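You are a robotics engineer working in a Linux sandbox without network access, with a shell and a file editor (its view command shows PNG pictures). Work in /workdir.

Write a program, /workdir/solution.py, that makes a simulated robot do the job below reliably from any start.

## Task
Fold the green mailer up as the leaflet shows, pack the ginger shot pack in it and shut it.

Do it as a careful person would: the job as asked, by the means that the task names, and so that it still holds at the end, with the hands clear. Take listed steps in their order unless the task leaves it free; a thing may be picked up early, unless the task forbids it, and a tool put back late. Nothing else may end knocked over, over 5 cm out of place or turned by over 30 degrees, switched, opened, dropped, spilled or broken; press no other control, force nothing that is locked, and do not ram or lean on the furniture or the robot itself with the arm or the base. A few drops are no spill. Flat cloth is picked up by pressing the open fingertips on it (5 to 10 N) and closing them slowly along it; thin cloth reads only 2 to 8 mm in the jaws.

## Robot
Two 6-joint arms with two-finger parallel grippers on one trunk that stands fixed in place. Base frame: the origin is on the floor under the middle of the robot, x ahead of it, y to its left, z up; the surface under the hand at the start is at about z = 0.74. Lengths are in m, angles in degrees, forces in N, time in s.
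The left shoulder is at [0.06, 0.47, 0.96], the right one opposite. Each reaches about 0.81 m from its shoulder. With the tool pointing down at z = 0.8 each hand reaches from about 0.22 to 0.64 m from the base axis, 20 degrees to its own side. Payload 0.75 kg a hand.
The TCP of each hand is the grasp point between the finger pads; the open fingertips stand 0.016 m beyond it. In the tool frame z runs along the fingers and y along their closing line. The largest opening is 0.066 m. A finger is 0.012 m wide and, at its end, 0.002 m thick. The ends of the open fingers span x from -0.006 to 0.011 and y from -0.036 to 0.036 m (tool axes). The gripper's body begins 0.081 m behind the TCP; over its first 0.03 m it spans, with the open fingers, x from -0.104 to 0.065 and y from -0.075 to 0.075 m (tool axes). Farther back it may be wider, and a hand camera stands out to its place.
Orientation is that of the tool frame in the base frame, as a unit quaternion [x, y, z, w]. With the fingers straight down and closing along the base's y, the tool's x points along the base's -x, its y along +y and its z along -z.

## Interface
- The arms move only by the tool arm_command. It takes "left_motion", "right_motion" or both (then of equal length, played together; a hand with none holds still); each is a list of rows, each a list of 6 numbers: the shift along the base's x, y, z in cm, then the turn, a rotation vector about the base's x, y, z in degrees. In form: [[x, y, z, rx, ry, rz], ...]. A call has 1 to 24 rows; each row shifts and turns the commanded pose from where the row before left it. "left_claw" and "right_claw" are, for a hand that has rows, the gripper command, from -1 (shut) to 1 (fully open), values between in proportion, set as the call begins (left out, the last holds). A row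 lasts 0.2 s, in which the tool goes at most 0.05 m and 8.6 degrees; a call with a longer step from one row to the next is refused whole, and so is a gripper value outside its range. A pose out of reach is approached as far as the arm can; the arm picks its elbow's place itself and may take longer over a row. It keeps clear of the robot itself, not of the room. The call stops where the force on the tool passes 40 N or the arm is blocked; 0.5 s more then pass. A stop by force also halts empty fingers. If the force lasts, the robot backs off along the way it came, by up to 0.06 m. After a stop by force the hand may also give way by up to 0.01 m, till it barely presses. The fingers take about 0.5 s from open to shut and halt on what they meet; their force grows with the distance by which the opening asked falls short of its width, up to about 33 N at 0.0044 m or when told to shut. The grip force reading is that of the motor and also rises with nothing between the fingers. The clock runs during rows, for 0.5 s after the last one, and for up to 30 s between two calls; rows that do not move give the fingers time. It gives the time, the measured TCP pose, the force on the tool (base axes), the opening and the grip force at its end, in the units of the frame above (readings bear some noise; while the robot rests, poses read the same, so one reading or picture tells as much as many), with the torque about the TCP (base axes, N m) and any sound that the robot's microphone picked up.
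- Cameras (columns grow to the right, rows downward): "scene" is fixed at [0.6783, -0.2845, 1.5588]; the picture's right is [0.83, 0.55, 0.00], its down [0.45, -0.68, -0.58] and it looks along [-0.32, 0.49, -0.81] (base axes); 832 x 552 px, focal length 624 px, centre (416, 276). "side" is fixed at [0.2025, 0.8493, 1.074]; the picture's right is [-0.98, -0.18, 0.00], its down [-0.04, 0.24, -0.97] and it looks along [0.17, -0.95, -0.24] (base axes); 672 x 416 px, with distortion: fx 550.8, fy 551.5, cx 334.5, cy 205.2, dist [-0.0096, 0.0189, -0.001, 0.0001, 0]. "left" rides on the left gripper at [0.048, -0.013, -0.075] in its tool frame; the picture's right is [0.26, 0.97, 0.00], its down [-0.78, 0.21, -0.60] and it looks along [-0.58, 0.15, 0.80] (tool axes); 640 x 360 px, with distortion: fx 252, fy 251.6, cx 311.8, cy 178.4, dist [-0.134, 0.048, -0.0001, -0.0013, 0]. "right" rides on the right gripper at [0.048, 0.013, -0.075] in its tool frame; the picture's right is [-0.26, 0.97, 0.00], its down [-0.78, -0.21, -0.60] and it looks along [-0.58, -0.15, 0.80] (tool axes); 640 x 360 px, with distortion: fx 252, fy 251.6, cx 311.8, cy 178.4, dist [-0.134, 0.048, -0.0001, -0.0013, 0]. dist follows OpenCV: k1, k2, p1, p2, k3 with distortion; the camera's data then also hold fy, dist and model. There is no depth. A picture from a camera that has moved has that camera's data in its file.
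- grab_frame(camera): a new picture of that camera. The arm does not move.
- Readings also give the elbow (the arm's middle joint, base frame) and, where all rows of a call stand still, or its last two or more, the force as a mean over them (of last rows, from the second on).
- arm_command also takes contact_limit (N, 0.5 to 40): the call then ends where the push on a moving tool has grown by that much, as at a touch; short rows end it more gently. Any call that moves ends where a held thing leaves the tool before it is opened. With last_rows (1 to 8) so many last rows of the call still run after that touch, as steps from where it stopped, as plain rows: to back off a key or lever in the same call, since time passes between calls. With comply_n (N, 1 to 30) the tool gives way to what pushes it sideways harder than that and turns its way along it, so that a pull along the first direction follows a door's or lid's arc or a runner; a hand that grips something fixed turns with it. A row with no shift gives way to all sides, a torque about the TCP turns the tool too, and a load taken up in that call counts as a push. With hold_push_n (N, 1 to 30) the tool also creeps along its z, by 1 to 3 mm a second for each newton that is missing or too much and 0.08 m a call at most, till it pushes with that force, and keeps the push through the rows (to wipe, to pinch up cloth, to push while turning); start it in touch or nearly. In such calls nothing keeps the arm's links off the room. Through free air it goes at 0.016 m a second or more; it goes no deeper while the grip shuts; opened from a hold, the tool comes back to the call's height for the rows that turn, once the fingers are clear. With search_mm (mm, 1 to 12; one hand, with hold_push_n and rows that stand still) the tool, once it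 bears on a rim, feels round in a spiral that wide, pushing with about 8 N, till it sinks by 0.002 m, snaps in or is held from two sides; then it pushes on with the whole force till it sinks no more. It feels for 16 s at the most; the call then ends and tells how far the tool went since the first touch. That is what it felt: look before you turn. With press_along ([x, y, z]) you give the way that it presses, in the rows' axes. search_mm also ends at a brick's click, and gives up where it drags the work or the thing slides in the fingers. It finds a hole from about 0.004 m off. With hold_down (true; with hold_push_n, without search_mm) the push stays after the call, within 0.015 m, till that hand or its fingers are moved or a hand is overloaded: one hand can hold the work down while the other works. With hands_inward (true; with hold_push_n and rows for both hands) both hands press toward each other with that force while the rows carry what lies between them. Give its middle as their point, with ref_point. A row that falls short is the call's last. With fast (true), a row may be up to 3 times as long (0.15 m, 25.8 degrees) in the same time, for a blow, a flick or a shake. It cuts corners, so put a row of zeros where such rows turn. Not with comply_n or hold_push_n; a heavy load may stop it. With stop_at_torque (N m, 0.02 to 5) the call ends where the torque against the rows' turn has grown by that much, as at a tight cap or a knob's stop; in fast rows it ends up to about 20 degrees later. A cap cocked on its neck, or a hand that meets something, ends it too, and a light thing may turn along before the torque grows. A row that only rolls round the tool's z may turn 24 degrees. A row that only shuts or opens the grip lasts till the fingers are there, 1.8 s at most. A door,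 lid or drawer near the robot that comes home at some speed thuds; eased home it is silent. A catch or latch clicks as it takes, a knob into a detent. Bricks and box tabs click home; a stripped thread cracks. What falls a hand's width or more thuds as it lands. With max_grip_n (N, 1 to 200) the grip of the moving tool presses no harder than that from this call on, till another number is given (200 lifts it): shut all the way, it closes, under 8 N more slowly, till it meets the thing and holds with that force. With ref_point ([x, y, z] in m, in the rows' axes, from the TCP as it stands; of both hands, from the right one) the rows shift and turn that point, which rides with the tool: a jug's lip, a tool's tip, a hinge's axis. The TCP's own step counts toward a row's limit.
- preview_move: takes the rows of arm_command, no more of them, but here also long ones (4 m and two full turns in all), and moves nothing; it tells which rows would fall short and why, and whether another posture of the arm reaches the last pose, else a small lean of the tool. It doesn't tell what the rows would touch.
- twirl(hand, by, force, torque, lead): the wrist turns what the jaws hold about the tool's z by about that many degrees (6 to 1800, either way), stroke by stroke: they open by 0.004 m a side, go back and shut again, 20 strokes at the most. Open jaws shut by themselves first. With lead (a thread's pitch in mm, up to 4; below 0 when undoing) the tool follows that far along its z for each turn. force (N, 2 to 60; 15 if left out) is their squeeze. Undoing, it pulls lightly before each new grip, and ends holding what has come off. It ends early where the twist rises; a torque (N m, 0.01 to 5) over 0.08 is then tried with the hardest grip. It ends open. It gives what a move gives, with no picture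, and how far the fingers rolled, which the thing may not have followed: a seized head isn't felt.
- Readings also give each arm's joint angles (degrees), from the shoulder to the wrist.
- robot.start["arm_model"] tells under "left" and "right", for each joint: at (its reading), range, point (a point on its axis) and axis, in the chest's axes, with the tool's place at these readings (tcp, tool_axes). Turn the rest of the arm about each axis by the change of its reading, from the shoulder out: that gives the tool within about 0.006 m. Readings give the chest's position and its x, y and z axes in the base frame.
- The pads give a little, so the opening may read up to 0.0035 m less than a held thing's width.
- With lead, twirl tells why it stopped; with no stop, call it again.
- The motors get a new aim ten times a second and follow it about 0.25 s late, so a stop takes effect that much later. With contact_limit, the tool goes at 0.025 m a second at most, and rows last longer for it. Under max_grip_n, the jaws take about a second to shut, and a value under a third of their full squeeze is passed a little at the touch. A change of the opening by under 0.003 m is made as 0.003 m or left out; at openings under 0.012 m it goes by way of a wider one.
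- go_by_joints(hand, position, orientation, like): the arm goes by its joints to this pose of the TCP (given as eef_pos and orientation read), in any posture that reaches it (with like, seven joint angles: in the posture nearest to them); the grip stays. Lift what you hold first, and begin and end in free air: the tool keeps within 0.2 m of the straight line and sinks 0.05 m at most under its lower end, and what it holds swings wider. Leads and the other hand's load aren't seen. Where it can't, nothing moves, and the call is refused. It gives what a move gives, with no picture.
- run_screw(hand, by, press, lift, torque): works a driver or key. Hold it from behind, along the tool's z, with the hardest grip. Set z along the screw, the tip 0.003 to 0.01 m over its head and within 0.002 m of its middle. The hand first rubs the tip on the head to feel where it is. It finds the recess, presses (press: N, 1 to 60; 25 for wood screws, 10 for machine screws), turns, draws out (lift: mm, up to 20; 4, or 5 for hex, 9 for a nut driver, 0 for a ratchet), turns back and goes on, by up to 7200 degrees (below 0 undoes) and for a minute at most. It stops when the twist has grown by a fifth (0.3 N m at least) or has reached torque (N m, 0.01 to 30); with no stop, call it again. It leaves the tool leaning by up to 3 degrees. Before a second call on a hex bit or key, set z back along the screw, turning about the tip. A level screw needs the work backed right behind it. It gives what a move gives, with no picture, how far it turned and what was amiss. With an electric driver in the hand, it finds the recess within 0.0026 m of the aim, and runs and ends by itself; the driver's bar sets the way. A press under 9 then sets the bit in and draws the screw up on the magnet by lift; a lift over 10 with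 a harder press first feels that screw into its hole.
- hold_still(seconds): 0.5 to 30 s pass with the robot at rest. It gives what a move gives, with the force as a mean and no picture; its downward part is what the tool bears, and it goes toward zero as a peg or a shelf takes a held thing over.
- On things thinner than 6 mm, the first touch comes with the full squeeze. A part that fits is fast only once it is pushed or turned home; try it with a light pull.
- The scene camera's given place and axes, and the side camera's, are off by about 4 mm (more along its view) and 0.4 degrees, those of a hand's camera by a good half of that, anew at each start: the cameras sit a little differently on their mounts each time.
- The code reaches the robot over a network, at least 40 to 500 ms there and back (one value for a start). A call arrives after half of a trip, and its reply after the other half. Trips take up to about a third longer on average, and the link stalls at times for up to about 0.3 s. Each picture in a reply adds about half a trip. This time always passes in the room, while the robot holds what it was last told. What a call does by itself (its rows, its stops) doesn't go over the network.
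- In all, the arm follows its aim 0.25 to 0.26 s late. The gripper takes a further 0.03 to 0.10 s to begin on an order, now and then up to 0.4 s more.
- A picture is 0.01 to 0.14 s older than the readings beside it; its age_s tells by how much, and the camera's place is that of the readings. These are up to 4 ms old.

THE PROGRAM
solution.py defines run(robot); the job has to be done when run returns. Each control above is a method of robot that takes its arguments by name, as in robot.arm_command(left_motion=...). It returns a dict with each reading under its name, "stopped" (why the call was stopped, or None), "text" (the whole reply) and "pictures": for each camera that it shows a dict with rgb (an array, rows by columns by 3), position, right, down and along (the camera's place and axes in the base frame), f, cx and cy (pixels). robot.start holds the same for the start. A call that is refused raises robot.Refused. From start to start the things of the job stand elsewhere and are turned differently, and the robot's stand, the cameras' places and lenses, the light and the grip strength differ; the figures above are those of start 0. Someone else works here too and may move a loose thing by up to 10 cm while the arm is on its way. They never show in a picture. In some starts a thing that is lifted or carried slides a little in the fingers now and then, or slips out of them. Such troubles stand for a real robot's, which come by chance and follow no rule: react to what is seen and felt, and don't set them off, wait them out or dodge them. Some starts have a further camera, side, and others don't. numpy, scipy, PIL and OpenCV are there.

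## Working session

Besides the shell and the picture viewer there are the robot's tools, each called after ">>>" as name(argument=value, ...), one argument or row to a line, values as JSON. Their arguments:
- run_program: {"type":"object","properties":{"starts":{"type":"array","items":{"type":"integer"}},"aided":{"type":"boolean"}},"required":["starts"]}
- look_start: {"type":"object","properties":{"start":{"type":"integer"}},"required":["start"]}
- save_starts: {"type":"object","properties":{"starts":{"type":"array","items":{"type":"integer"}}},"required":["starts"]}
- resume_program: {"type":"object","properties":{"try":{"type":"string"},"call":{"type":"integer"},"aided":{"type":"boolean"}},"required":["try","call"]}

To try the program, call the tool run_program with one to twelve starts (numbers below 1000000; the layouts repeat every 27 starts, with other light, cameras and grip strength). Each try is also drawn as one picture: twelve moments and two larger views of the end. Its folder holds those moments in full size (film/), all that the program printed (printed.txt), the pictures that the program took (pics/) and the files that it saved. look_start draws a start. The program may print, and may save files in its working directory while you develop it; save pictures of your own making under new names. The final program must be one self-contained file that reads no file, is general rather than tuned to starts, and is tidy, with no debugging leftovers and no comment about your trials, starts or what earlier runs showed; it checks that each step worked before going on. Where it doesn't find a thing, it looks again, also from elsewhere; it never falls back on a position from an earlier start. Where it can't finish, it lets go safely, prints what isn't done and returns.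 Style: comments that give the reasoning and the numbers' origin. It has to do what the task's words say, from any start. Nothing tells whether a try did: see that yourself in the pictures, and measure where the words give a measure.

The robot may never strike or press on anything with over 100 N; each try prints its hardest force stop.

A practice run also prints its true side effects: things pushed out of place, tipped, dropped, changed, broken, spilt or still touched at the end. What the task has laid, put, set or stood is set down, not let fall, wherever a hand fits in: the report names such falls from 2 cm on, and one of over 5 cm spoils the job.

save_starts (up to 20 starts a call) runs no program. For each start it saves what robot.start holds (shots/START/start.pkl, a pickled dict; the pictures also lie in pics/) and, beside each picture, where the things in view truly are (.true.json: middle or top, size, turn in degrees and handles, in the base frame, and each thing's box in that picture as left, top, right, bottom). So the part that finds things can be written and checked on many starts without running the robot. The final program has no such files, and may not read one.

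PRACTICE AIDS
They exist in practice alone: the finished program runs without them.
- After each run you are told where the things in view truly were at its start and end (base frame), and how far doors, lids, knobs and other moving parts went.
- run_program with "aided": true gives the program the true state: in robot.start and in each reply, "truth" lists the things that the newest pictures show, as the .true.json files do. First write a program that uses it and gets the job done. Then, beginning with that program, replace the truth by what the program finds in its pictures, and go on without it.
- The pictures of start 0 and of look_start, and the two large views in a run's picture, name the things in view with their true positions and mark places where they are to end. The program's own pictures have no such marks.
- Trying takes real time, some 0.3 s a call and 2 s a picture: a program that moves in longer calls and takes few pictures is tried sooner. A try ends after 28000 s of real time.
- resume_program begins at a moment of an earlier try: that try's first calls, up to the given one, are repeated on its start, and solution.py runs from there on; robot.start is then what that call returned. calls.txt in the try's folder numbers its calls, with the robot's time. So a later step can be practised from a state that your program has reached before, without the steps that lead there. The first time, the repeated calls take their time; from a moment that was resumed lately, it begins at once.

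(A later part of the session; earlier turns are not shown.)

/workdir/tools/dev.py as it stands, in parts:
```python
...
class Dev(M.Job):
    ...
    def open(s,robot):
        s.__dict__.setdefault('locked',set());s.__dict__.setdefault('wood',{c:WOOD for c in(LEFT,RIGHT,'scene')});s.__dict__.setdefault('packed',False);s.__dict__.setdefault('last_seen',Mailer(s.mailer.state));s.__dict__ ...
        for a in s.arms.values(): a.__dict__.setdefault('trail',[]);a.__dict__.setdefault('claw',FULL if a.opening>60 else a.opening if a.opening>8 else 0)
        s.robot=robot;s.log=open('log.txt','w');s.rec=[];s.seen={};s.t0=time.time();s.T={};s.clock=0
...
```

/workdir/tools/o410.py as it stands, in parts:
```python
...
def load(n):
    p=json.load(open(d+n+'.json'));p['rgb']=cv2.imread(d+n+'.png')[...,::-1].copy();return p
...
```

```bash
cd /workdir; cat runs/102_start456/pics/615_right.json; echo; cat runs/102_start456/pics/603_right.json; echo; python3 - <<'E'
import json,glob,numpy as np
ref_c=json.load(open('runs/102_start456/pics/615_right.json'));ref_s=json.load(open('runs/102_start456/pics/603_right.json'))
def near(c,r,t=0.22): return np.linalg.norm(np.array(c['right'])-r['right'])<t and np.linalg.norm(np.array(c['along'])-r['along'])<t and np.linalg.norm(np.array(c['position'])-r['position'])<0.05
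for d in sorted(glob.glob('runs/099_*')+glob.glob('runs/100_*')+glob.glob('runs/102_*')):
    s=''
    for f in sorted(glob.glob(d+'/pics/*right.json'),key=lambda f:int(f.split('/')[-1].split('_')[0])):
        c=json.load(open(f)); n=f.split('/')[-1].split('_')[0]
        if near(c,ref_s): s+=f' S{n}'
        elif near(c,ref_c,.3) and 'S' in s: s+=f' C{n}'
    print(d,s)
E
cat src/p5_setup.py
```

```text
{"position": [0.2772, -0.0394, 0.9283], "right": [0.9527, -0.2993, 0.0529], "down": [-0.3028, -0.9204, 0.2473], "along": [-0.0253, -0.2516, -0.9675], "f": 252.0, "cx": 311.8, "cy": 178.4, "fy": 251.6, "dist": [-0.134, 0.048, -0.0001, -0.0013, 0], "model": "radial", "age_s": 0.031}
{"position": [0.2815, -0.0849, 0.9227], "right": [-0.9315, 0.2743, -0.2387], "down": [0.0648, 0.7711, 0.6334], "along": [0.3578, 0.5745, -0.7361], "f": 252.0, "cx": 311.8, "cy": 178.4, "fy": 251.6, "dist": [-0.134, 0.048, -0.0001, -0.0013, 0], "model": "radial", "age_s": 0.036}
runs/099_start417  S572 S603
runs/099_start418  S580
runs/099_start419  S552 S583
runs/099_start420  S576
runs/099_start421  S580
runs/099_start422  S617
runs/099_start423  S539
runs/099_start424  S572
runs/099_start425  S590 S622
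runs/099_start426  S552
runs/099_start427  S575
runs/099_start428  S530
runs/100_start429  S564 S594
runs/100_start430  S552 S583
runs/100_start431  S588
runs/100_start432  S610
runs/100_start433  S566
runs/100_start434  S733 S764
runs/100_start435  S617 S647
runs/100_start436  S559
runs/100_start437  S542 S573
runs/100_start438  S598
runs/100_start439  S623
runs/100_start440  S571
runs/102_start441  S572 S601
runs/102_start442  S621
runs/102_start443  S561
runs/102_start445  S578
runs/102_start449  S571
runs/102_start451  S577
runs/102_start454  S635 S665
runs/102_start456  S573 S603 C615
runs/102_start457  S579
runs/102_start459  S661
runs/102_start461  S578
runs/102_start465  S603
# ---------------------------------------------------------------- getting ready

# The mailer's working places as (x, y, turn), all within reach of both arms. Turned by 35 degrees,
# the left hand gets behind the lid. The ears need room before the trunk, and the right side wall
# needs 260 mm of free table beside the middle. The lid is shut at a nearer place.
FOR_WALLS, FOR_SIDES, FOR_LID = vec(350, 80, 35), vec(415, 68, 0), vec(355, 2, 1)

# The hand's leans and rolls for the calibration pictures span those of the work.
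FIRST_SURVEY = [(0, 15, 90), (22, 22, 150), (0, 15, 250), (-12, 35, 170), (-15, 5, 30)]
SECOND_SURVEY = [(0, 45, 90), (20, 12, 70), (0, 0, 130), (-15, 10, 200), (10, 25, 270), (0, 42, 180), (-10, 22, 10)]

TABLE_AREA = (470, -100), (270, 380)            # where the pack is looked for: middle and half size
OVER_TABLE = vec(390, -195, TABLE + 205)        # from where the right hand sees the table beside the work
PACK_PLAN = pack_points(15)[::3, :2]            # the pack as points on the table
HELD = dict(carrying=True, touching=True)       # options of a move with the pack in the hand


def between(a, b, step=(10, 10, 3)):
    """The places on the way from a to b."""
    return np.linspace(a, b, int(np.abs((b - a) / step).max()) + 2)[1:]


def pack_outline(place):
    return place[:2] + PACK_PLAN @ yaw(place[2])[:2, :2].T


def room(tree, places):
    """How far the pack would be from the tree's points at each of these places."""
    return vec(*[tree.query(pack_outline(place))[0].min() for place in places])


def open_box():
    """The mailer as it will stand when the pack is fetched."""
    box = Mailer().at(FOR_LID)
    for name in ["front", "back"] + [f"{hand} {part}" for hand in SIDE for part in ("outer", "top", "inner")]:
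        box[name] = 90
    return box


class Preparer(Worker):
    """Finds the things, calibrates, and lays blank and pack out for the work."""

    def __init__(self, robot):
        super().__init__(robot)
        self.pack = None                # its x, y and heading
        self.packed = False
        self.for_walls = FOR_WALLS
        self.locked = set()             # the side walls that have been pressed home

    def find_blank(self):
        """Look from both sides with all cameras; if that fails, from further places."""
        for x, y, half in ((330, 30, 290), (400, 130, 200), (330, -70, 200)):
            frame = Mailer().at((x, y, 0))
            self.swing({hand: self.at(hand, (0, half, 215), tool(0, 15, 90), frame=frame) for hand in SIDE},
                       opening=FULL)
            self.wood = {}
            views = [self.picture(name) for name in (LEFT, RIGHT, "scene")]
            # The blank looks much the same turned by a third, so each sixth of a turn has its own search.
            found = [find_mailer(views, Mailer().at((380, 50, turn)), (200, 330, 30)) for turn in range(-180, 180, 60)]
            self.mailer = max(found, key=lambda mailer: sum(view.votes(mailer) for view in views) @ (1, -2))
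            if doubt(views, self.mailer) < 0.25:
                return
        raise Trouble("the mailer is not to be seen")

    def survey_pose(self, hand, R):
        """Hold the hand 10 cm up with the blank in the part of its picture that the fingers leave free."""
        frame = self.mailer.at((max(self.mailer.pose[0], 320), self.mailer.pose[1], 0))
        sight, camera = R @ vec(-0.37, 0, 0.93), R @ vec(45, 0, -91)
        point = vec(30, 50, 0) + sight * (100 + camera[2]) / sight[2] - camera
        poses = (self.at(hand, point + heading(115) * nearer, R, frame=frame) for nearer in range(0, 181, 30))
        return next((pose for pose in poses if self.reaches(hand, [pose])), None)

    def calibrate(self, leans):
        """Take pictures of the blank with each hand; begin again if it has been moved meanwhile."""
        calibration = self.calibration
        for _ in range(3):
            before, kept = calibration.values(), list(calibration.samples)
            calibration.blanks.append(self.mailer.pose)
            self.swing({hand: self.post(hand) for hand in SIDE}, opening=FULL)
            calibration.add(self.picture("scene"))
            for hand in SIDE:
                for pose in filter(None, (self.survey_pose(hand, tool(*lean)) for lean in leans)):
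                    self.swing({hand: pose})
                    calibration.add(self.picture(hand))
                self.swing({hand: self.post(hand)})
                calibration.add(self.picture(hand))
            calibration.solve()
            new = [sample.view.name for sample in calibration.samples if sample.blank == len(calibration.blanks) - 1]
            if min(new.count(hand) for hand in SIDE) >= len(leans) - 1:
                self.mailer = self.mailer.at(calibration.blanks[-1])
                return self.look()
            calibration.samples = kept
            calibration.adopt(before)
            self.find_blank()
        raise Trouble("the cameras could not be calibrated")

    def glance(self, point, x_heading):
        """Add pictures with the right hand's fingertips at a point and its camera turned another way."""
        R = self.at(RIGHT, NO_FORCE, tool(0, 10, x_heading), frame=Mailer()).R
        self.swing({RIGHT: Pose(point - R @ TIP, R, NO_FORCE)})
        self.views = self.views + [self.picture(RIGHT), self.picture("scene")]

    def find_pack(self):
        """Search the newest pictures; while too little of it shows, turn the right hand's camera round at its post."""
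        pack, shown = find_pack(self.views, *TABLE_AREA)
        if 0.1 < shown < 0.4 and self.pack is not None and same_place(pack, self.pack):
            return      # partly hidden, but where it was just now
        for height, x_heading in ((0, 150), (0, 215), (0, 280), (0, 20), (70, 120), (70, 190), (70, 260), (70, 40)):
            if shown > 0.4:
                break
            post = self.post(RIGHT)
            self.glance(post.p + post.R @ TIP + UP * height, x_heading)
            self.swing({RIGHT: post})
            pack, shown = find_pack(self.views, *TABLE_AREA)
        if shown < 0.25:
            raise Trouble("the pack is not to be seen")
        self.pack = pack

    def pack_pose(self, pack, R, height):
        """The right hand over the middle of the pack; R is in the pack's axes."""
        R = yaw(pack[2]) @ R
        return Pose(vec(*pack[:2], TABLE + height) - R @ TIP, R, NO_FORCE)

    def from_shoulder(self, pack):
        """The heading from the pack to the right shoulder, and the pack headed with its nearer end."""
        away = self.arms[RIGHT].points[0, :2] - pack[:2]
        toward = deg(np.arctan2(away[1], away[0]))
        return toward, vec(*pack[:2], toward + wrap(pack[2] - toward, 180))

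    def pack_grasp(self, pack, mailer):
        """The most upright way to take the pack across its width: its place, and the hand's axes in it.

        The wrist leans towards the shoulder to reach farther, and the gripper has to clear this mailer.
        """
        toward, pack = self.from_shoulder(pack)
        across = np.sign(toward - pack[2])
        for along, side in ((0, 0), (8, 0), (16, 0), (8, 4), (16, 4), (24, 0), (24, 5), (16, 9), (32, 5), (32, 10)):
            R = tool(along, side * across, 0)
            poses = [self.pack_pose(pack, R, z) for z in (23, 50, 90)]
            if self.reaches(RIGHT, poses[:2], spare=15) and self.clears(poses, mailer):
                return pack, R
        return None, None

    def pull_pack(self):
        """Draw the pack nearer under the fingertips, by its near end so that it swings into line."""
        toward, pack = self.from_shoulder(self.pack)
        spot = vec(*pack[:2], TABLE + PACK_SIZE[2]) + heading(pack[2]) * 30

        def at(R, nearer, z, push=0):
            lowest = leading(R, -UP, tip_corners())
            return Pose(spot + heading(toward) * nearer + UP * z - R @ lowest, R, (heading(toward) * 0.3 - UP) * push)

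        leans = (yaw(toward) @ tool(lean, 0, 0) for lean in (16, 28, 40, 48))
        R = next((R for R in leans if self.reaches(RIGHT, [at(R, 0, 0), at(R, 0, 25)], spare=10)), None)
        if R is None:
            raise Trouble("the pack lies out of reach")
        self.enter(RIGHT, at(R, 50, 90), at(R, 0, 25), opening=0)
        self.move(RIGHT, at(R, 0, 6), at(R, 0, 0, 6), step=4)
        self.move(RIGHT, at(R, 55, 0, 6), step=8)
        self.move(RIGHT, at(R, 55, 20), at(R, 65, 90))

    def grip_pack(self, pack, R):
        """Look from above and grip. If the pack lies otherwise, the hand comes up again and that is noted."""
        nearer = pack + heading(pack[2]) * 35
        self.enter(RIGHT, self.pack_pose(nearer, R, 130), self.pack_pose(nearer, R, 90), opening=FULL)
        seen, shown = find_pack([self.picture(RIGHT)], pack[:2], (80, 80))
        self.pack = seen if shown > 0.4 else None
        if shown > 0.25 and same_place(seen, pack):
            self.pack = pack = vec(*seen[:2], pack[2] + wrap(seen[2] - pack[2], 180))
            self.move(RIGHT, self.pack_pose(pack, R, 50))
            # Someone may have moved it even now, and then a finger would land on it.
            if same_place(find_pack([self.picture(RIGHT)], pack[:2], (50, 50))[0], pack):
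                self.move(RIGHT, self.pack_pose(pack, R, 23), step=8)
                # 10 N holds the pack without denting the carton.
                self.grip(RIGHT, 0, still=8, max_grip_n=10)
                if abs(self.arms[RIGHT].opening - PACK_SIZE[1]) < 6:
                    return True
                self.grip(RIGHT, FULL, max_grip_n=200)
            self.pack = None
        self.move(RIGHT, self.pack_pose(pack, R, 60), self.pack_pose(nearer, R, 130), step=25)
        return False

    def take_pack(self):
        """Gives the hand's axes in the gripped pack's, and how far beyond the fingertips its middle lies along it."""
        for _ in range(5):
            pack, R = self.pack_grasp(self.pack, self.mailer)
            if pack is None:
                self.pull_pack()
                self.pack = None
            elif self.grip_pack(pack, R):
                p, axes = self.arms[RIGHT].true(self.arms[RIGHT].q)
                return R, (vec(*self.pack[:2], 0) - p - axes @ TIP) @ heading(self.pack[2])
            self.leave(RIGHT)
            self.look()
            if self.pack is None:
                self.find_pack()
        raise Trouble("the pack could not be gripped")

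    def work_area(self):
        """Where card and right hand have still to pass lower than the pack is high."""
        def slide(mailer, goal):
            return [mailer.at(pose) for pose in between(mailer.pose, goal, (30, 30, 9))]

        def zone(place, x0, x1, width):
            points = np.array([(x, -y, 0) for x in np.linspace(x0, x1, 15) for y in np.linspace(0, width, 18)])
            return points @ yaw(place[2]).T + vec(*place[:2], 0)

        places, zones = [self.mailer], [zone(FOR_LID, -70, 90, 100)]
        if self.mailer["front"] < 60:
            zones.append(zone(self.for_walls, -160, -100, 70))
        if self.mailer["back"] < 60:
            places += slide(self.mailer, self.for_walls)
            places.append(Mailer(places[-1].state))
            places[-1]["front"] = places[-1]["back"] = 90
        if self.mailer["right front ear"] < 60:
            zones += [zone(FOR_SIDES, -110, 35, 150), zone(FOR_SIDES, 35, 105, 180)]
        if RIGHT not in self.locked:
            places += slide(places[-1], FOR_SIDES)
            zones.append(zone(FOR_SIDES, -30, 35, 250))
        else:
            places += slide(self.mailer, FOR_LID)
        return cKDTree(np.vstack([place.points() for place in places] + zones)[:, :2])

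    def clutter(self):
        """Points of the table that no camera sees bare, or where one sees another thing."""
        cells = np.array([(x, y, TABLE) for x in range(180, 700, 6) for y in range(-420, 200, 6)], float)
        # Under the card and the pack the table cannot show; the card's points are up to 30 mm from any spot on it.
        covered = np.vstack([self.mailer.points()[:, :2], pack_outline(self.pack)])
        bare, taken = cKDTree(covered).query(cells[:, :2])[0] < 30, np.zeros(len(cells), bool)
        for view in self.views:
            ours = view.cover(self.mailer.faces(view.position)) | view.hull(pack_corners(self.pack))
            ours = cv2.dilate(ours, np.ones((13, 13), np.uint8)) > 0
            other = (((view.card != 0) & ~view.wood) | view.yellow) & ~ours
            taken |= view.sample(cv2.erode(other.astype(np.uint8), np.ones((3, 3), np.uint8)), cells) > 0
            bare |= view.sample(view.wood, cells) > 0
        return cKDTree(cells[taken | ~bare, :2])

    def pack_in_the_way(self):
        """Whether the work would knock the pack, or the finished box keep the hand from it."""
        if self.pack_in_box():
            return False
        return room(self.work_area(), [self.pack])[0] < 12 or self.pack_grasp(self.pack, open_box())[0] is None

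    def parking_place(self):
        """A near place out of the way with most room round it.

        A board of the table's colour does not show, but 55 mm from the things on it is also clear of its edge.
        """
        for x_heading in (40, 120, 190, 260):
            self.glance(OVER_TABLE, x_heading)
        self.swing({RIGHT: self.post(RIGHT)})
        places = np.array([(x, y, turn) for x in range(264, 580, 12) for y in range(-300, 0, 12)
                           for turn in range(-225, -45, 15)], float)
        places = places[room(self.work_area(), places) > 22]
        free = np.minimum(room(self.clutter(), places), 55)
        score = free - 0.06 * norm(places[:, :2] - self.pack[:2], axis=1)
        # The hand gets there leaning as it has gripped the pack, and later fetches it upright.
        upright, grasp, box = tool(0, 0, 0), self.pack_grasp(self.pack, self.mailer)[1], open_box()
        for place in places[[i for i in np.argsort(-score)[:600] if free[i] > 10]]:
            bring, fetch = ([self.pack_pose(place, R, z) for z in (23, 70)]
                            for R in (upright if grasp is None else grasp, upright))
            if self.reaches(RIGHT, bring + fetch, -5) and self.clears(bring, self.mailer) and self.clears(fetch, box):
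                return place
        raise Trouble("there is no room to put the pack aside")

    def park_pack(self):
        """Carry the pack aside 45 mm over the table: clear of low things, and no great height to fall from."""
        place = self.parking_place()
        R, _ = self.take_pack()
        self.move(RIGHT, self.pack_pose(self.pack, R, 45), self.pack_pose(self.pack, R, 70), step=9, **HELD)
        self.move(RIGHT, self.pack_pose(place, R, 70), step=20, **HELD)
        self.move(RIGHT, self.pack_pose(place, R, 33), step=10, **HELD)
        self.move(RIGHT, self.pack_pose(place, R, 23)._replace(force=-2 * UP), step=4, **HELD)
        self.release_pack(FULL)
        self.pack = place
        self.move(RIGHT, self.pack_pose(place, R, 50), self.pack_pose(place, R, 130), step=20)
        self.leave(RIGHT)
        self.look()

    def release_pack(self, opening):
        self.arms[RIGHT].trail = []
        self.grip(RIGHT, opening, max_grip_n=200)

    def drag_blank(self, goal, push=18):
        """Slide the blank under two fingertips: they grip the card better than the table does, but creep by a tenth."""
        start = self.mailer.pose
        whole = vec(*(goal - start)[:2], np.clip(wrap(goal[2] - start[2]), -70, 70)) * 1.1

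        def press(hand, spot, lean, pose, z, force=0):
            R = yaw(-pose[2] * SIDE[hand]) @ tool(*heading(110)[:2] * lean, 150)
            return self.at(hand, (*spot, z), R, leading(R, -UP, tip_corners()), -UP * force, self.mailer.at(pose))

        def choose(hand, goal):
            for lean in (5, 16, 28):
                for spot in ((0, 115), (0, 165), (77, 108), (150, 90)):
                    poses = [press(hand, spot, lean, pose, 3) for pose in (start, (start + goal) / 2, goal)]
                    if self.reaches(hand, poses) and min(pose.p[0] for pose in poses) > 255:
                        return spot, lean
            return None

        # Where no pair of spots stays in reach all the way, a part of the way is gone.
        for goal in (start + whole * share for share in (1, 0.6, 0.35)):
            chosen = {hand: choose(hand, goal) for hand in SIDE}
            if all(chosen.values()):
                break
        else:
            raise Trouble("the blank lies out of reach")
        way = [start, *between(start, goal)]

        def both(pose, z, force=0):
            return {hand: [press(hand, *chosen[hand], pose, z, force)] for hand in SIDE}

        self.swing({hand: poses[0] for hand, poses in both(start, 70).items()}, opening=0)
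        self.look()
        if norm(self.mailer.pose - start) < 6:
            self.move_together(both(start, 18))
            self.move_together(both(start, 7), step=6)
            self.move_together(both(start, 3, push), step=3)
            paths = {hand: [press(hand, *chosen[hand], pose, 3, push) for pose in way] for hand in SIDE}
            # The table's friction, about 0.35 of the push, is asked for too.
            self.move_together({hand: [b._replace(force=b.force + (b.p - a.p) / max(norm(b.p - a.p), 2) * push * 0.35)
                                       for a, b in zip(path, path[1:])] for hand, path in paths.items()})
            self.mailer = self.mailer.at(goal)
            self.move_together({hand: both(goal, 13)[hand] + both(goal, 70)[hand] for hand in SIDE})
        self.swing({hand: self.post(hand) for hand in SIDE}, opening=FULL)
        self.look(shift=10)

    def get_ready(self):
        self.find_blank()
        self.calibrate(FIRST_SURVEY)
        self.mailer["base"] = wrap(self.mailer["base"])
        # The table may end not far before a blank that lies far out, so that stays about as far out.
        self.for_walls = vec(np.clip(self.mailer.pose[0] - 20, FOR_WALLS[0], 380), *FOR_WALLS[1:])
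```

```bash
cd /workdir; cat tools/seen_test.py; cat tools/dev.py; cat src/p1_geometry.py | sed -n 1,140p
```

```text
import sys,glob,pickle,io;sys.path.insert(0,'/workdir/tools')
from lk import *
out=[]
for d in sorted(glob.glob('/workdir/runs/0[789]*')):
    try: rec=pickle.load(open(d+'/rec.pkl','rb'))
    except Exception: continue
    for r in rec:
        if not('put_pack_in' in r['tag'] or 'see_pack' in r['tag']) or not r.get('pack'): continue
        try:
            V=views(r);m=Mailer(r['after']);fit(V,m,np.full(19,1e-3),reaches=(2,1,.5))
        except Exception as e: print(d,e);continue
        T=Mailer(r['true']);t=r['pack'];tr=((np.array(t['centre'])*1000-T.centre)@T.axes)[:2]
        if t['tilt']>2 or norm(tr)>30: continue
        row=list(tr)
        for vs in([V[1]],[V[0]],[V[2]],V):
            for v in vs: v.position=v.position-UP*3
            seen,shown=_fp(vs,m.pose[:2],(48,64)) if 0 else M.find_pack(vs,m.pose[:2],(48,64))
            for v in vs: v.position=v.position+UP*3
            row+=[*((vec(*(seen-m.pose)[:2],0)@m.axes)[:2]-tr),shown]
        seen,shown=M.find_pack([V[1]],m.pose[:2],(48,64));row+=[*((vec(*(seen-m.pose)[:2],0)@m.axes)[:2]-tr-(0,2.5))]
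        out.append(row)
out=np.array(out);np.save('/tmp/seen.npy',out);np.set_printoptions(precision=2)
print(len(out));print(np.median(out,0));print(out.std(0));print(np.percentile(out,[3,97],axis=0))
"""development harness round main.py: logs, truth, dry runs, saved states"""
import sys,pickle,time,inspect,copy,traceback,os
sys.path.insert(0,'/workdir/tools')
import main as M
from main import *
np.set_printoptions(precision=1,suppress=True,linewidth=200)
TN={'front':'front wall','back':'back wall','lid':'lid','tuck':'tuck flap'}
for w in SIDE: TN.update({w+' back ear':w+' back ear',w+' front ear':w+' front ear',w+' outer':w+' outer wall',w+' top':w+' wall top',w+' inner':w+' inner wall',w+' wing':w+' lid wing'})
SH=lambda k:k.replace('left ','L').replace('right ','R').replace('back ear','be').replace('front ear','fe')
g=lambda v:','.join(f'{x:.0f}' for x in v);f1=lambda v:','.join(f'{x:.1f}' for x in v)
def true_state(things,old):
    """best fit of the model to the truth's pivots and centres"""
    T={t['name']:t for t in things or []};m=Mailer(old.state)
    for k,v in TN.items():
        if 'green mailer '+v in T: m[k]=T['green mailer '+v]['now']
    t=T.get('green mailer')
    if t is None: return m,T
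    m.state[:3]=t['centre'][0]*1000,t['centre'][1]*1000,wrap(t['yaw']+90)
    a=[(0,0)];b=[m.state[:2].copy()];R,tt=m.at((0,0,0)).frames()
    for k,v in TN.items():
        x=T.get('green mailer '+v)
        if x and 'pivot' in x:
            P=PANELS[k];pv=vec(*P.pivot,1.45)
            if 'ear' in k or 'wing' in k: continue
            i=INDEX[k];a.append((R[i]@pv+tt[i])[:2]);b.append(np.array(x['pivot'][:2])*1000)
    a=np.array(a,float);b=np.array(b)
    if len(a)>3 and t.get('tilt',0)<2:
        a0=a-a.mean(0);b0=b-b.mean(0);th=deg(np.arctan2((a0[:,0]*b0[:,1]-a0[:,1]*b0[:,0]).sum(),(a0*b0).sum()));m.state[:3]=*(b.mean(0)-yaw(th)[:2,:2]@a.mean(0)),th
    return m,T
_fp=M.find_pack;SHOWN=[]
def _logged(*a): r=_fp(*a);SHOWN.append(f'{r[1]:.2f} {g(r[0])}');return r
M.find_pack=_logged
class Dev(M.Job):
    truth=None;snap=();n=0;verbose=1;stage='';off=np.zeros(3)
    def __init__(s,robot):
        super().__init__(robot);s.open(robot);s.true=Mailer()
    def open(s,robot):
        s.__dict__.setdefault('locked',set());s.__dict__.setdefault('wood',{c:WOOD for c in(LEFT,RIGHT,'scene')});s.__dict__.setdefault('packed',False);s.__dict__.setdefault('last_seen',Mailer(s.mailer.state));s.__dict__.setdefault('last_moved',RIGHT)
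        for a in s.arms.values(): a.__dict__.setdefault('trail',[]);a.__dict__.setdefault('claw',FULL if a.opening>60 else a.opening if a.opening>8 else 0)
        s.robot=robot;s.log=open('log.txt','w');s.rec=[];s.seen={};s.t0=time.time();s.T={};s.clock=0
    def __getstate__(s): return {k:v for k,v in s.__dict__.items() if k not in('robot','log','rec','views')}
    def p(s,*a):
        if SHOWN: print('  SHOWN',s.n,s.tag(),*SHOWN,file=s.log);SHOWN.clear()
        print(*a,file=s.log,flush=True)
    def tag(s):
        st=[(x.function,x.lineno) for x in inspect.stack(0) if x.filename.endswith('main.py') and x.function not in('move','move_together','play','swing','grip','lean','<lambda>','to','look','call','sweep','hover')]
        return f'{st[0][0]}:{st[0][1]}' if st else ''
    def call(s,name,**k):
        r=super().call(name,**k);s.n+=1;s.clock=r.get('clock',s.clock)
        if name!='grab_frame': s.last=r
        if r.get('truth'):
            s.true,T=true_state(r['truth'],s.true);s.T.update(T)
        if name=='grab_frame': s.pic=r['pictures'][k['camera']]
        if r.get('heard'): s.p('  HEARD',s.n,r['heard'])
        if r.get('stopped'): s.p('  STOP',s.n,s.tag(),r['stopped'])
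        for key,v in r.items():
            if any(w in key for w in('reach','clear','short')): s.p('  NOTE',s.n,key,v)
        return r
    def play(s,paths,*a,**k):
        try: super().play(paths,*a,**k)
        finally: s.report(paths)
    def report(s,paths):
        for c in s.snap: cv2.imwrite(f'snap_{s.n:03d}_{c}.png',s.robot.grab_frame(camera=c)['pictures'][c]['rgb'][...,::-1])
        if s.verbose<1: return
        an={k:s.true[k] for k in TN};ch={k:v for k,v in an.items() if abs(v-s.seen.get(k,0))>2};s.seen.update(ch);out=[];big=False
        for h in paths:
            a=s.arms[h];e=(a.true(a.q)[0]-a.true(a.goal)[0])@s.mailer.axes*[1,SIDE[h],1];big|=norm(e)>5
            out.append(f'{h[0]}({g(s.where(h))}) e({g(e)}) w{a.opening:.0f}/{s.last[h+"_grasp_force"]:.0f}')
        d=s.diff();big|=norm(d-s.seen.get('d',0))>2;s.seen['d']=d
        t=s.T.get('ginger shot pack');pk=[]
        if t:
            c=np.array(t['centre'])*1000;now=np.r_[c,t['yaw'],t['tilt']]
            if np.abs(now-s.seen.get('pack',now)).max()>1.5:
                big=True;p,R=s.arms[RIGHT].true(s.arms[RIGHT].q);c=c+vec(*s.off[:2],0);hand=(c-p-R@TIP)@R
                pk=[f"pack({g((c-s.true.centre-vec(*s.off[:2],0))@s.true.axes)},{wrap(t['yaw']-s.true['base']-90,180):.0f},t{t['tilt']:.0f})"+(f' inhand({g(hand)})' if norm(hand)<60 else '')]
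            if pk or 'pack' not in s.seen: s.seen['pack']=now
        s.p(' ' if ch or big else '.',s.n,s.tag(),*out,'|',g(d),*[f'{SH(k)}={v:.0f}' for k,v in ch.items()],*pk)
    def diff(s): d=s.true.pose-s.mailer.pose+s.off;return np.r_[(vec(*d[:2],0)@s.mailer.axes)[:2],wrap(d[2])]
    def picture(s,name):
        v=super().picture(name);v.pic=s.pic;v.placed=(v.position,v.axes);v.fingers=s.arms[name].fingers() if name in SIDE else ();return v
    def look(s,*a,**k):
        before=(Mailer(s.mailer.state),s.spread.copy());t0=time.time()
        try: super().look(*a,**k)
        finally:
            s.rec.append(dict(n=s.n,tag=s.tag(),stage=s.stage,before=before[0].state,spread=before[1],k=k,after=s.mailer.state.copy(),true=s.true.state.copy(),off=s.off,pack=s.T.get('ginger shot pack'),
                views=[dict(name=v.name,pic=v.pic,q=v.q,placed=v.placed,slack=v.slack,fingers=v.fingers,wood=s.wood[v.name]) for v in s.views]))
            for v in s.views: del v.pic
            bad=[f'{SH(k)}={s.mailer[k]:.0f}/{s.true[k]:.0f}' for k in TN if (abs(s.mailer[k]-s.true[k])>2.5 and s.T) or before[1][INDEX[k]-1]>5]
            s.p('L',s.n,s.tag(),g(s.mailer.pose),'err',f1(s.diff()) if s.T else '',f'doubt {doubt(s.views,s.mailer):.3f}',*bad)
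            pickle.dump(s,open(f'state_c{s.n}.pkl','wb'))
    def calibrate(s,leans):
        super().calibrate(leans);c=s.calibration
        s.off=c.blanks[-1]-s.true.pose if s.T else s.off
        s.p('CAL',len(c.samples),f'misfit {np.sqrt((c.misfits(c.values())**2).mean()):.2f} off',f1(s.off),*[f'\n   {h} {f1(deg(a.calibration[:6]))} m {f1(a.calibration[6:9])} b {f1(a.calibration[12:15])}' for h,a in s.arms.items()])
        for x in c.samples:
            for k in('card','wood','yellow','pack','edges','normals','pic'): x.view.__dict__.pop(k,None) if x.view not in s.views else 0
    def packerr(s):
        t=s.T.get('ginger shot pack');return f1(np.r_[s.pack[:2]-np.array(t['centre'][:2])*1000-s.off[:2],wrap(s.pack[2]-t['yaw'],180)]) if t else ''
    def find_pack(s): super().find_pack();s.p('PACK',g(s.pack),'err',s.packerr())
    def take_pack(s): R,b=super().take_pack();s.p('TOOK',g(s.pack),'err',s.packerr(),f'w {s.arms[RIGHT].opening:.1f} lean {deg(np.arccos(-R[2,2])):.0f} beyond {b:.1f}');return R,b
    def see_pack_in_box(s):
        r=super().see_pack_in_box();t=s.T.get('ginger shot pack')
        s.p('SEEN',s.n,f1(r),'true',f1(np.r_[((np.array(t['centre'])*1000-s.true.centre)@s.true.axes)[:2],wrap(t['yaw']-s.true['base']-90,180)]) if t else '');return r
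    def parking_place(s,*a):
        r=super().parking_place(*a)
        if r is not None: s.p('PARK',r)
        return r
    def clutter(s):
        t=super().clutter();pickle.dump(dict(cells=t.data,pack=s.pack,mailer=s.mailer.state,off=s.off,work=s.work_area().data),open(f'clutter_{s.n}.pkl','wb'));return t
    def back_off(s): s.p('TROUBLE',s.n,repr(sys.exc_info()[1]));super().back_off()
    def mark(s,name):
        s.p(f'== {name} call {s.n} clock {s.clock:.0f} real {time.time()-s.t0:.0f}');pickle.dump(s,open(f'state_{name}.pkl','wb'))
    def finish(s): pickle.dump(s.rec,open('rec.pkl','wb'));s.p(f'== end call {s.n} clock {s.clock:.0f} real {time.time()-s.t0:.0f}')
def run_dev(robot,first=-1,last=99,state=None,extra=None):
    if state:
        j=pickle.load(open(state,'rb'));j.open(robot);j.views=[]
    else: j=Dev(robot)
    try:
        if state: j.look(shift=8)
        if first<0: j.get_ready()
        for i,st in enumerate(j.stages()):
            if first<=i<=last: j.stage=st[0];j.mark(i);j.attempt(st)
        j.mark('end')
        if extra: extra(j)
    except Exception: j.p(traceback.format_exc()[-700:])
    finally: j.finish()

def run_exp(robot,state,fn,fix=None):
    """resume from a pickled state, then run fn(job)"""
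    j=pickle.load(open(state,'rb'));j.open(robot);j.views=[]
    for k,v in vars(Dev).items(): pass
    if fix:
        r=[r for r in pickle.load(open(os.path.dirname(state)+'/rec.pkl','rb')) if r['n']==fix][0];j.mailer=Mailer(r['after']);j.n=fix
        for a in j.arms.values(): a.read(robot.start);a.restart()
    try: fn(j)
    except Exception: j.p(traceback.format_exc()[-700:])
    finally: j.finish()

def run_any(robot,states,fn):
    """pick the state that matches this resumed moment"""
    def dist(p):
        j=pickle.load(open(p,'rb'));d=0
        for a in j.arms.values(): q=a.q.copy();a.read(robot.start);d+=norm(q-a.q)
        return d
    run_exp(robot,min(states,key=dist),fn)
"""Fold a roll-end mailer from its flat blank, put the ginger shot pack in it and shut it.

Lengths are in mm, angles in degrees (joint angles in radians), forces in N.

The mailer is modelled as 17 stiff panels on creases, and that model is fitted to the outline
of the green card in the pictures. The flat blank first serves as a calibration target, since
the fingertips lie up to 2 cm from where the motors read them. Then one hand holds the card
down while the other folds it, in the leaflet's order. Every fold is looked at afterwards and
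is made again if it did not take.

Folds are written in the mailer's frame: X towards the lid, Y to its left, z up from the table.
They are written for the left hand and mirrored for the right, so Y points to the hand's side.
"""
from collections import namedtuple
from contextlib import suppress
from functools import partial

import cv2
import numpy as np
from numpy.linalg import norm
from scipy.ndimage import map_coordinates
from scipy.optimize import least_squares
from scipy.spatial import cKDTree

LEFT, RIGHT = "left", "right"
SIDE = {LEFT: 1, RIGHT: -1}
OTHER = {LEFT: RIGHT, RIGHT: LEFT}
TABLE = 740.0
UP = np.array([0.0, 0.0, 1.0])
DOWN = np.diag([-1.0, 1.0, -1.0])
rad, deg = np.radians, np.degrees


class Trouble(Exception):
    """A step cannot be finished as planned."""


class OutOfReach(Trouble):
    """No posture of the arm reaches a pose."""


# ---------------------------------------------------------------- rotations

def vec(*values):
    return np.array(values, float)


def expm(rotation_vector):
    return cv2.Rodrigues(np.asarray(rotation_vector, float))[0]


def logm(R):
    v = vec(R[2, 1] - R[1, 2], R[0, 2] - R[2, 0], R[1, 0] - R[0, 1]) / 2
    cosine = (np.trace(R) - 1) / 2
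    if cosine < -0.99:
        return cv2.Rodrigues(R)[0][:, 0]
    return v * np.arctan2(norm(v), cosine) / max(norm(v), 1e-12)


def from_quaternion(q):
    v = np.asarray(q[:3], float)
    return expm(v / max(norm(v), 1e-12) * 2 * np.arctan2(norm(v), q[3]))


def nearest_rotation(M):
    u, _, v = np.linalg.svd(M)
    return u @ v


def yaw(angle):
    return expm(UP * rad(angle))


def heading(angle):
    return vec(np.cos(rad(angle)), np.sin(rad(angle)), 0)


def wrap(angle, period=360):
    return (angle + period / 2) % period - period / 2


def tool(lean_x, lean_y, x_heading):
    """Fingers down, the wrist leaning towards +X and +Y, the tool's x along the heading."""
    return expm(rad([-lean_y, lean_x, 0])) @ yaw(x_heading - 180) @ DOWN


def lookup(key, table):
    """Interpolate the other columns of a table by its first."""
    columns = np.array(table, float).T
    return [np.interp(key, columns[0], column) for column in columns[1:]]


# ---------------------------------------------------------------- the mailer

Panel = namedtuple("Panel", "parent pivot axis outline")
CARD = 2.9          # thickness; the creases lie in the middle of it
WALL_X = 52.5       # the creases of the front and back walls
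PACK_SIZE = vec(125, 54, 36)


def blank_panels():
    """The blank as measured in close pictures. The base's 'crease' is its turn on the table."""
    def symmetric(half):
        return half + [(x, -y) for x, y in half[::-1]]

    panels = {
        "base": Panel(None, (0, 0), UP, symmetric([(52.5, 88.2), (-52.5, 88.2)])),
        "front": Panel("base", (-52.5, 0), vec(0, 1, 0), symmetric(
            [(-52.5, 85), (-100.3, 85), (-100.3, 10.5), (-92.8, 7.5), (-89.8, 0.5)])),
        "back": Panel("base", (52.5, 0), vec(0, -1, 0), symmetric([(100.6, 85), (52.5, 85)])),
        "lid": Panel("back", (100.6, 0), vec(0, -1, 0), symmetric([(202.3, 77.2), (100.6, 77.2)])),
        "tuck": Panel("lid", (202.3, 0), vec(0, -1, 0), symmetric(
            [(244.2, 52), (242.7, 60), (238.3, 66.5), (232, 70.8), (224, 72.4), (202.3, 72.4)])),
    }
    ear = [(98, 85), (96, 108.5), (81.7, 132.6), (59, 132.6), (56, 129), (56, 85)]
    for hand, side in SIDE.items():
        for name, parent, crease, outline in (
                ("back ear", "back", 85, ear),
                ("front ear", "front", 85, [(-x, y) for x, y in ear[::-1]]),
                ("outer", "base", 88.2, [(53.5, 88.2), (53.5, 136.2), (-53.5, 136.2), (-53.5, 88.2)]),
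                ("top", hand + " outer", 136.2, [(50.3, 136.2), (49.8, 143.1), (-49.8, 143.1), (-50.3, 136.2)]),
                ("inner", hand + " top", 143.1, [(49.8, 143.1), (46.3, 187.7), (-46.3, 187.7), (-49.8, 143.1)]),
                ("wing", "lid", 77.2, [(194.7, 77.2), (180.9, 115.4), (146, 115.4), (125.4, 104),
                                       (112.7, 94.6), (105.2, 84.5), (102, 77.2)])):
            outline = [(x, y * side) for x, y in outline[::side]]
            panels[f"{hand} {name}"] = Panel(parent, (0, crease * side), vec(side, 0, 0), outline)
    return panels


def rim(outline, spacing):
    """Points along an anticlockwise outline, corners included, and its direction at each."""
    corners = np.c_[outline, np.full(len(outline), CARD / 2)]
    points, directions = [], []
    for a, b in zip(corners, np.roll(corners, -1, 0)):
        count = int(norm(b - a) / spacing) + 1
        points += list(np.linspace(a, b, count, endpoint=False))
        directions += [(b - a) / norm(b - a)] * count
    return np.array(points), np.array(directions)
```

```bash
cd /workdir; python3 - <<'E'
import json,glob,numpy as np,cv2
ref_s=json.load(open('runs/102_start456/pics/603_right.json'))
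def near(c,r,t=0.22): return np.linalg.norm(np.array(c['right'])-r['right'])<t and np.linalg.norm(np.array(c['along'])-r['along'])<t and np.linalg.norm(np.array(c['position'])-r['position'])<0.05
T=[]
for d in sorted(glob.glob('runs/099_*')+glob.glob('runs/100_*')+glob.glob('runs/102_*')):
    for f in sorted(glob.glob(d+'/pics/*right.json'),key=lambda f:int(f.split('/')[-1].split('_')[0])):
        c=json.load(open(f))
        if near(c,ref_s):
            im=cv2.imread(f[:-5]+'.png')[0:250,200:470]; im=cv2.resize(im,None,fx=.6,fy=.6,interpolation=cv2.INTER_AREA)
            cv2.putText(im,d[-3:],(4,140),0,.6,(255,255,255),2);T.append(im);break
cv2.imwrite('view/a.png',np.vstack([np.hstack(T[i:i+9]) for i in range(0,36,9)]))
E
```

```text
(no output)
```

View /workdir/view/a.png

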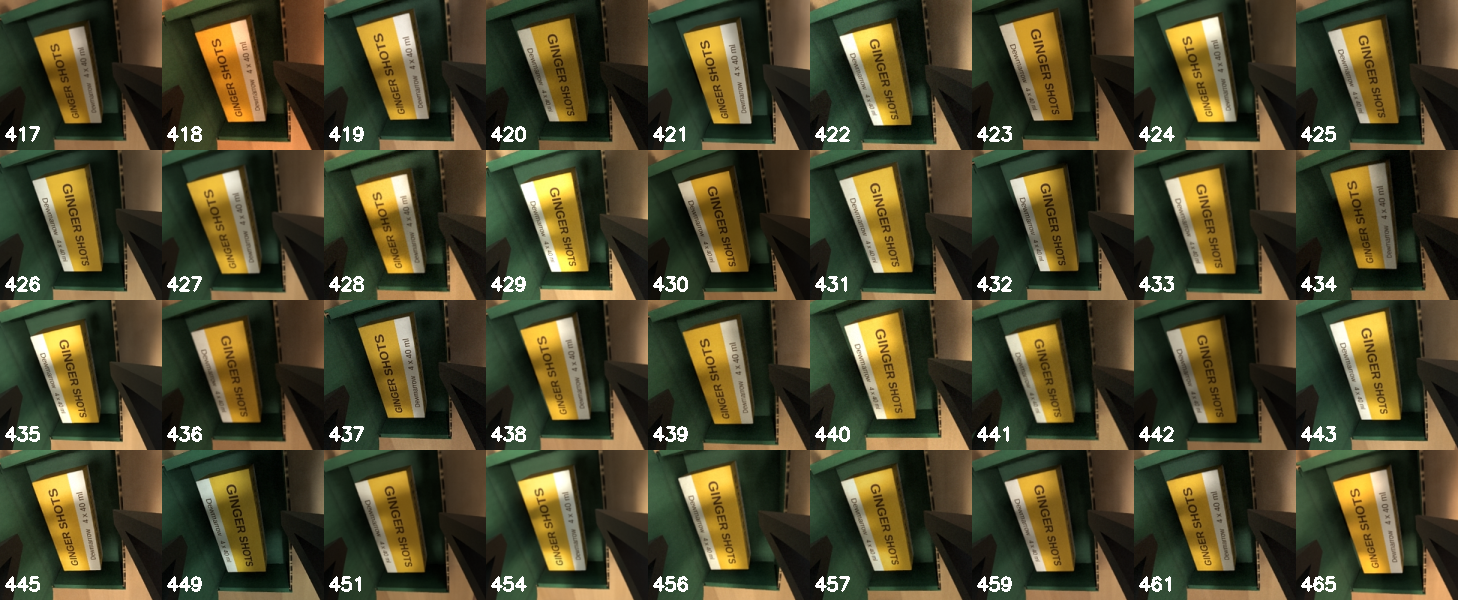

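>>> resume_program(
  try="102_start456",
  call=528,
  aided=true,
)

```text
start 456: the program ran to its end; ended at 943 s after 1 calls; force stops 0; side effects: gift shots is still touched; picture: runs/107_start456/film.png
truly, at the start (base frame, m): green mailer middle [0.367, 0.115, 0.741], turned -74.0 degrees; ginger shot pack middle [0.508, -0.115, 0.758], turned 46.0 degrees; green mailer inside top [0.371, 0.116, 0.743], turned -74.0 degrees; green mailer left wall top middle [0.33, 0.25, 0.741], turned to 0.0 degrees (shut 90.0, open 0.0); green mailer left back ear middle [0.411, 0.239, 0.741], turned to 0.0 degrees (shut 90.0, open 0.0); green mailer left inner wall middle [0.322, 0.276, 0.741], turned to 0.0 degrees (shut 90.0, open 0.0); green mailer left outer wall middle [0.337, 0.223, 0.741], turned to -0.0 degrees (shut 90.0, open 0.0); green mailer right front ear middle [0.323, -0.009, 0.741], turned to -0.0 degrees (shut 90.0, open 0.0); green mailer right inner wall middle [0.412, -0.046, 0.741], turned to 0.0 degrees (shut 90.0, open 0.0); green mailer right wall top middle [0.405, -0.02, 0.741], turned to 0.0 degrees (shut 90.0, open 0.0); green mailer right outer wall middle [0.397, 0.007, 0.741], turned to 0.0 degrees (shut 90.0, open 0.0); green mailer left lid wing middle [0.489, 0.247, 0.741], turned to 0.0 degrees (shut 90.0, open 0.0); green mailer left front ear middle [0.266, 0.198, 0.741], turned to -0.0 degrees (shut 90.0, open 0.0); green mailer back wall middle [0.441, 0.136, 0.741], turned to -0.0 degrees (shut 90.0, open 0.0); green mailer right back ear middle [0.468, 0.032, 0.741], turned to 0.0 degrees (shut 90.0, open 0.0); green mailer lid middle [0.513, 0.156, 0.741], turned to -0.0 degrees (shut 90.0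, open 0.0)
truly, at the end (base frame, m): green mailer middle [0.357, -0.004, 0.741], turned -89.0 degrees; ginger shot pack middle [0.575, -0.185, 0.781], turned 120.0 degrees; green mailer inside top [0.361, -0.004, 0.743], turned -89.0 degrees; kale wad middle [0.481, -0.25, 0.764], turned -85.0 degrees; green mailer left lid wing middle [0.408, 0.091, 0.842], turned to 1.2 degrees (shut 90.0, open 0.0); kale wad middle [0.477, -0.307, 0.764], turned -98.0 degrees; green mailer left wall top middle [0.356, 0.081, 0.789], turned to 93.8 degrees (shut 90.0, open 0.0); green mailer left outer wall middle [0.356, 0.084, 0.766], turned to 89.4 degrees (shut 90.0, open 0.0); green mailer left front ear middle [0.326, 0.08, 0.764], turned to 89.4 degrees (shut 90.0, open 0.0); green mailer left inner wall middle [0.356, 0.077, 0.766], turned to 85.3 degrees (shut 90.0, open 0.0); green mailer left back ear middle [0.386, 0.081, 0.764], turned to 89.4 degrees (shut 90.0, open 0.0); pineapple cube middle [0.41, -0.275, 0.764], turned -111.0 degrees; green mailer right lid wing middle [0.411, -0.098, 0.842], turned to 1.4 degrees (shut 90.0, open 0.0); small chopping board middle [0.445, -0.335, 0.746], turned -90.0 degrees; green mailer right back ear middle [0.388, -0.089, 0.764], turned to 89.4 degrees (shut 90.0, open 0.0); green mailer tuck flap middle [0.409, -0.004, 0.912], turned to 0.9 degrees (shut 90.0, open 0.0)
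truly, parts that move: green mailer left wall top turns from 90 (shut) to 0 (open) degrees: 0 at the start, 0 to 99.7 on the way, 93.8 at the end; green mailer left back ear turns from 90 (shut) to 0 (open) degrees: 0 at the start, -21.1 to 146.5 on the way, 89.4 at the end; green mailer left inner wall turns from 90 (shut) to 0 (open) degrees: 0 at the start, 0 to 100.2 on the way, 85.3 at the end; green mailer left outer wall turns from 90 (shut) to 0 (open) degrees: -0 at the start, -0 to 90.6 on the way, 89.4 at the end; green mailer right front ear turns from 90 (shut) to 0 (open) degrees: -0 at the start, -14 to 149.4 on the way, 89.4 at the end; green mailer right inner wall turns from 90 (shut) to 0 (open) degrees: 0 at the start, 0 to 100 on the way, 84.5 at the end; green mailer right wall top turns from 90 (shut) to 0 (open) degrees: 0 at the start, -0.2 to 99.1 on the way, 94.6 at the end; green mailer right outer wall turns from 90 (shut) to 0 (open) degrees: 0 at the start, 0 to 90.5 on the way, 89.4 at the end
{'name': 'green mailer', 'centre': [0.357, -0.004, 0.741], 'size': [0.176, 0.105, 0.003], 'yaw': -89.0, 'tilt': 0, 'foot_top_z': [0.74, 0.743]} {'name': 'ginger shot pack', 'centre': [0.575, -0.185, 0.781], 'size': [0.125, 0.054, 0.036], 'yaw': 120.0, 'tilt': 0, 'foot_top_z': [0.763, 0.799]}
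```

>>> resume_program(
  try="102_start456",
  call=530,
  aided=true,
)

```text
start 456: the program ran to its end; ended at 950 s after 1 calls; force stops 0; side effects: gift shots is still touched; picture: runs/108_start456/film.png
truly, at the start (base frame, m): green mailer middle [0.367, 0.115, 0.741], turned -74.0 degrees; ginger shot pack middle [0.508, -0.115, 0.758], turned 46.0 degrees; green mailer inside top [0.371, 0.116, 0.743], turned -74.0 degrees; green mailer left wall top middle [0.33, 0.25, 0.741], turned to 0.0 degrees (shut 90.0, open 0.0); green mailer left back ear middle [0.411, 0.239, 0.741], turned to 0.0 degrees (shut 90.0, open 0.0); green mailer left inner wall middle [0.322, 0.276, 0.741], turned to 0.0 degrees (shut 90.0, open 0.0); green mailer left outer wall middle [0.337, 0.223, 0.741], turned to -0.0 degrees (shut 90.0, open 0.0); green mailer right front ear middle [0.323, -0.009, 0.741], turned to -0.0 degrees (shut 90.0, open 0.0); green mailer right inner wall middle [0.412, -0.046, 0.741], turned to 0.0 degrees (shut 90.0, open 0.0); green mailer right wall top middle [0.405, -0.02, 0.741], turned to 0.0 degrees (shut 90.0, open 0.0); green mailer right outer wall middle [0.397, 0.007, 0.741], turned to 0.0 degrees (shut 90.0, open 0.0); green mailer left lid wing middle [0.489, 0.247, 0.741], turned to 0.0 degrees (shut 90.0, open 0.0); green mailer left front ear middle [0.266, 0.198, 0.741], turned to -0.0 degrees (shut 90.0, open 0.0); green mailer back wall middle [0.441, 0.136, 0.741], turned to -0.0 degrees (shut 90.0, open 0.0); green mailer right back ear middle [0.468, 0.032, 0.741], turned to 0.0 degrees (shut 90.0, open 0.0); green mailer lid middle [0.513, 0.156, 0.741], turned to -0.0 degrees (shut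 90.0, open 0.0)
truly, at the end (base frame, m): green mailer middle [0.357, -0.004, 0.741], turned -89.0 degrees; ginger shot pack middle [0.348, -0.005, 0.83], turned 91.0 degrees; green mailer inside top [0.361, -0.004, 0.743], turned -89.0 degrees; green mailer lid middle [0.41, -0.004, 0.84], turned to 0.9 degrees (shut 90.0, open 0.0); green mailer front wall middle [0.305, -0.005, 0.765], turned to 89.9 degrees (shut 90.0, open 0.0); green mailer tuck flap middle [0.409, -0.004, 0.912], turned to 0.9 degrees (shut 90.0, open 0.0); green mailer left wall top middle [0.356, 0.081, 0.789], turned to 93.8 degrees (shut 90.0, open 0.0); green mailer right wall top middle [0.358, -0.089, 0.789], turned to 94.6 degrees (shut 90.0, open 0.0); green mailer back wall middle [0.41, -0.004, 0.766], turned to 89.4 degrees (shut 90.0, open 0.0); green mailer left inner wall middle [0.356, 0.077, 0.766], turned to 85.3 degrees (shut 90.0, open 0.0); green mailer right inner wall middle [0.358, -0.086, 0.765], turned to 84.5 degrees (shut 90.0, open 0.0); green mailer left lid wing middle [0.408, 0.091, 0.842], turned to 1.2 degrees (shut 90.0, open 0.0); green mailer right lid wing middle [0.411, -0.098, 0.842], turned to 1.4 degrees (shut 90.0, open 0.0); green mailer right front ear middle [0.328, -0.09, 0.764], turned to 89.4 degrees (shut 90.0, open 0.0); green mailer left outer wall middle [0.356, 0.084, 0.766], turned to 89.4 degrees (shut 90.0, open 0.0); green mailer right outer wall middle [0.358, -0.093, 0.766], turned to 89.4 degrees (shut 90.0, open 0.0)
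truly, parts that move: green mailer left wall top turns from 90 (shut) to 0 (open) degrees: 0 at the start, 0 to 93.8 on the way, 93.8 at the end; green mailer left back ear turns from 90 (shut) to 0 (open) degrees: 0 at the start, 0 to 89.4 on the way, 89.4 at the end; green mailer left inner wall turns from 90 (shut) to 0 (open) degrees: 0 at the start, 0 to 85.3 on the way, 85.3 at the end; green mailer left outer wall turns from 90 (shut) to 0 (open) degrees: -0 at the start, -0 to 89.4 on the way, 89.4 at the end; green mailer right front ear turns from 90 (shut) to 0 (open) degrees: -0 at the start, -0 to 89.4 on the way, 89.4 at the end; green mailer right inner wall turns from 90 (shut) to 0 (open) degrees: 0 at the start, 0 to 84.5 on the way, 84.5 at the end; green mailer right wall top turns from 90 (shut) to 0 (open) degrees: 0 at the start, 0 to 94.6 on the way, 94.6 at the end; green mailer right outer wall turns from 90 (shut) to 0 (open) degrees: 0 at the start, 0 to 89.4 on the way, 89.4 at the end
{'name': 'green mailer', 'centre': [0.357, -0.004, 0.741], 'size': [0.176, 0.105, 0.003], 'yaw': -89.0, 'tilt': 0, 'foot_top_z': [0.74, 0.743]} {'name': 'ginger shot pack', 'centre': [0.348, -0.005, 0.83], 'size': [0.125, 0.054, 0.036], 'yaw': 91.0, 'tilt': 16, 'foot_top_z': [0.805, 0.856]}
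```

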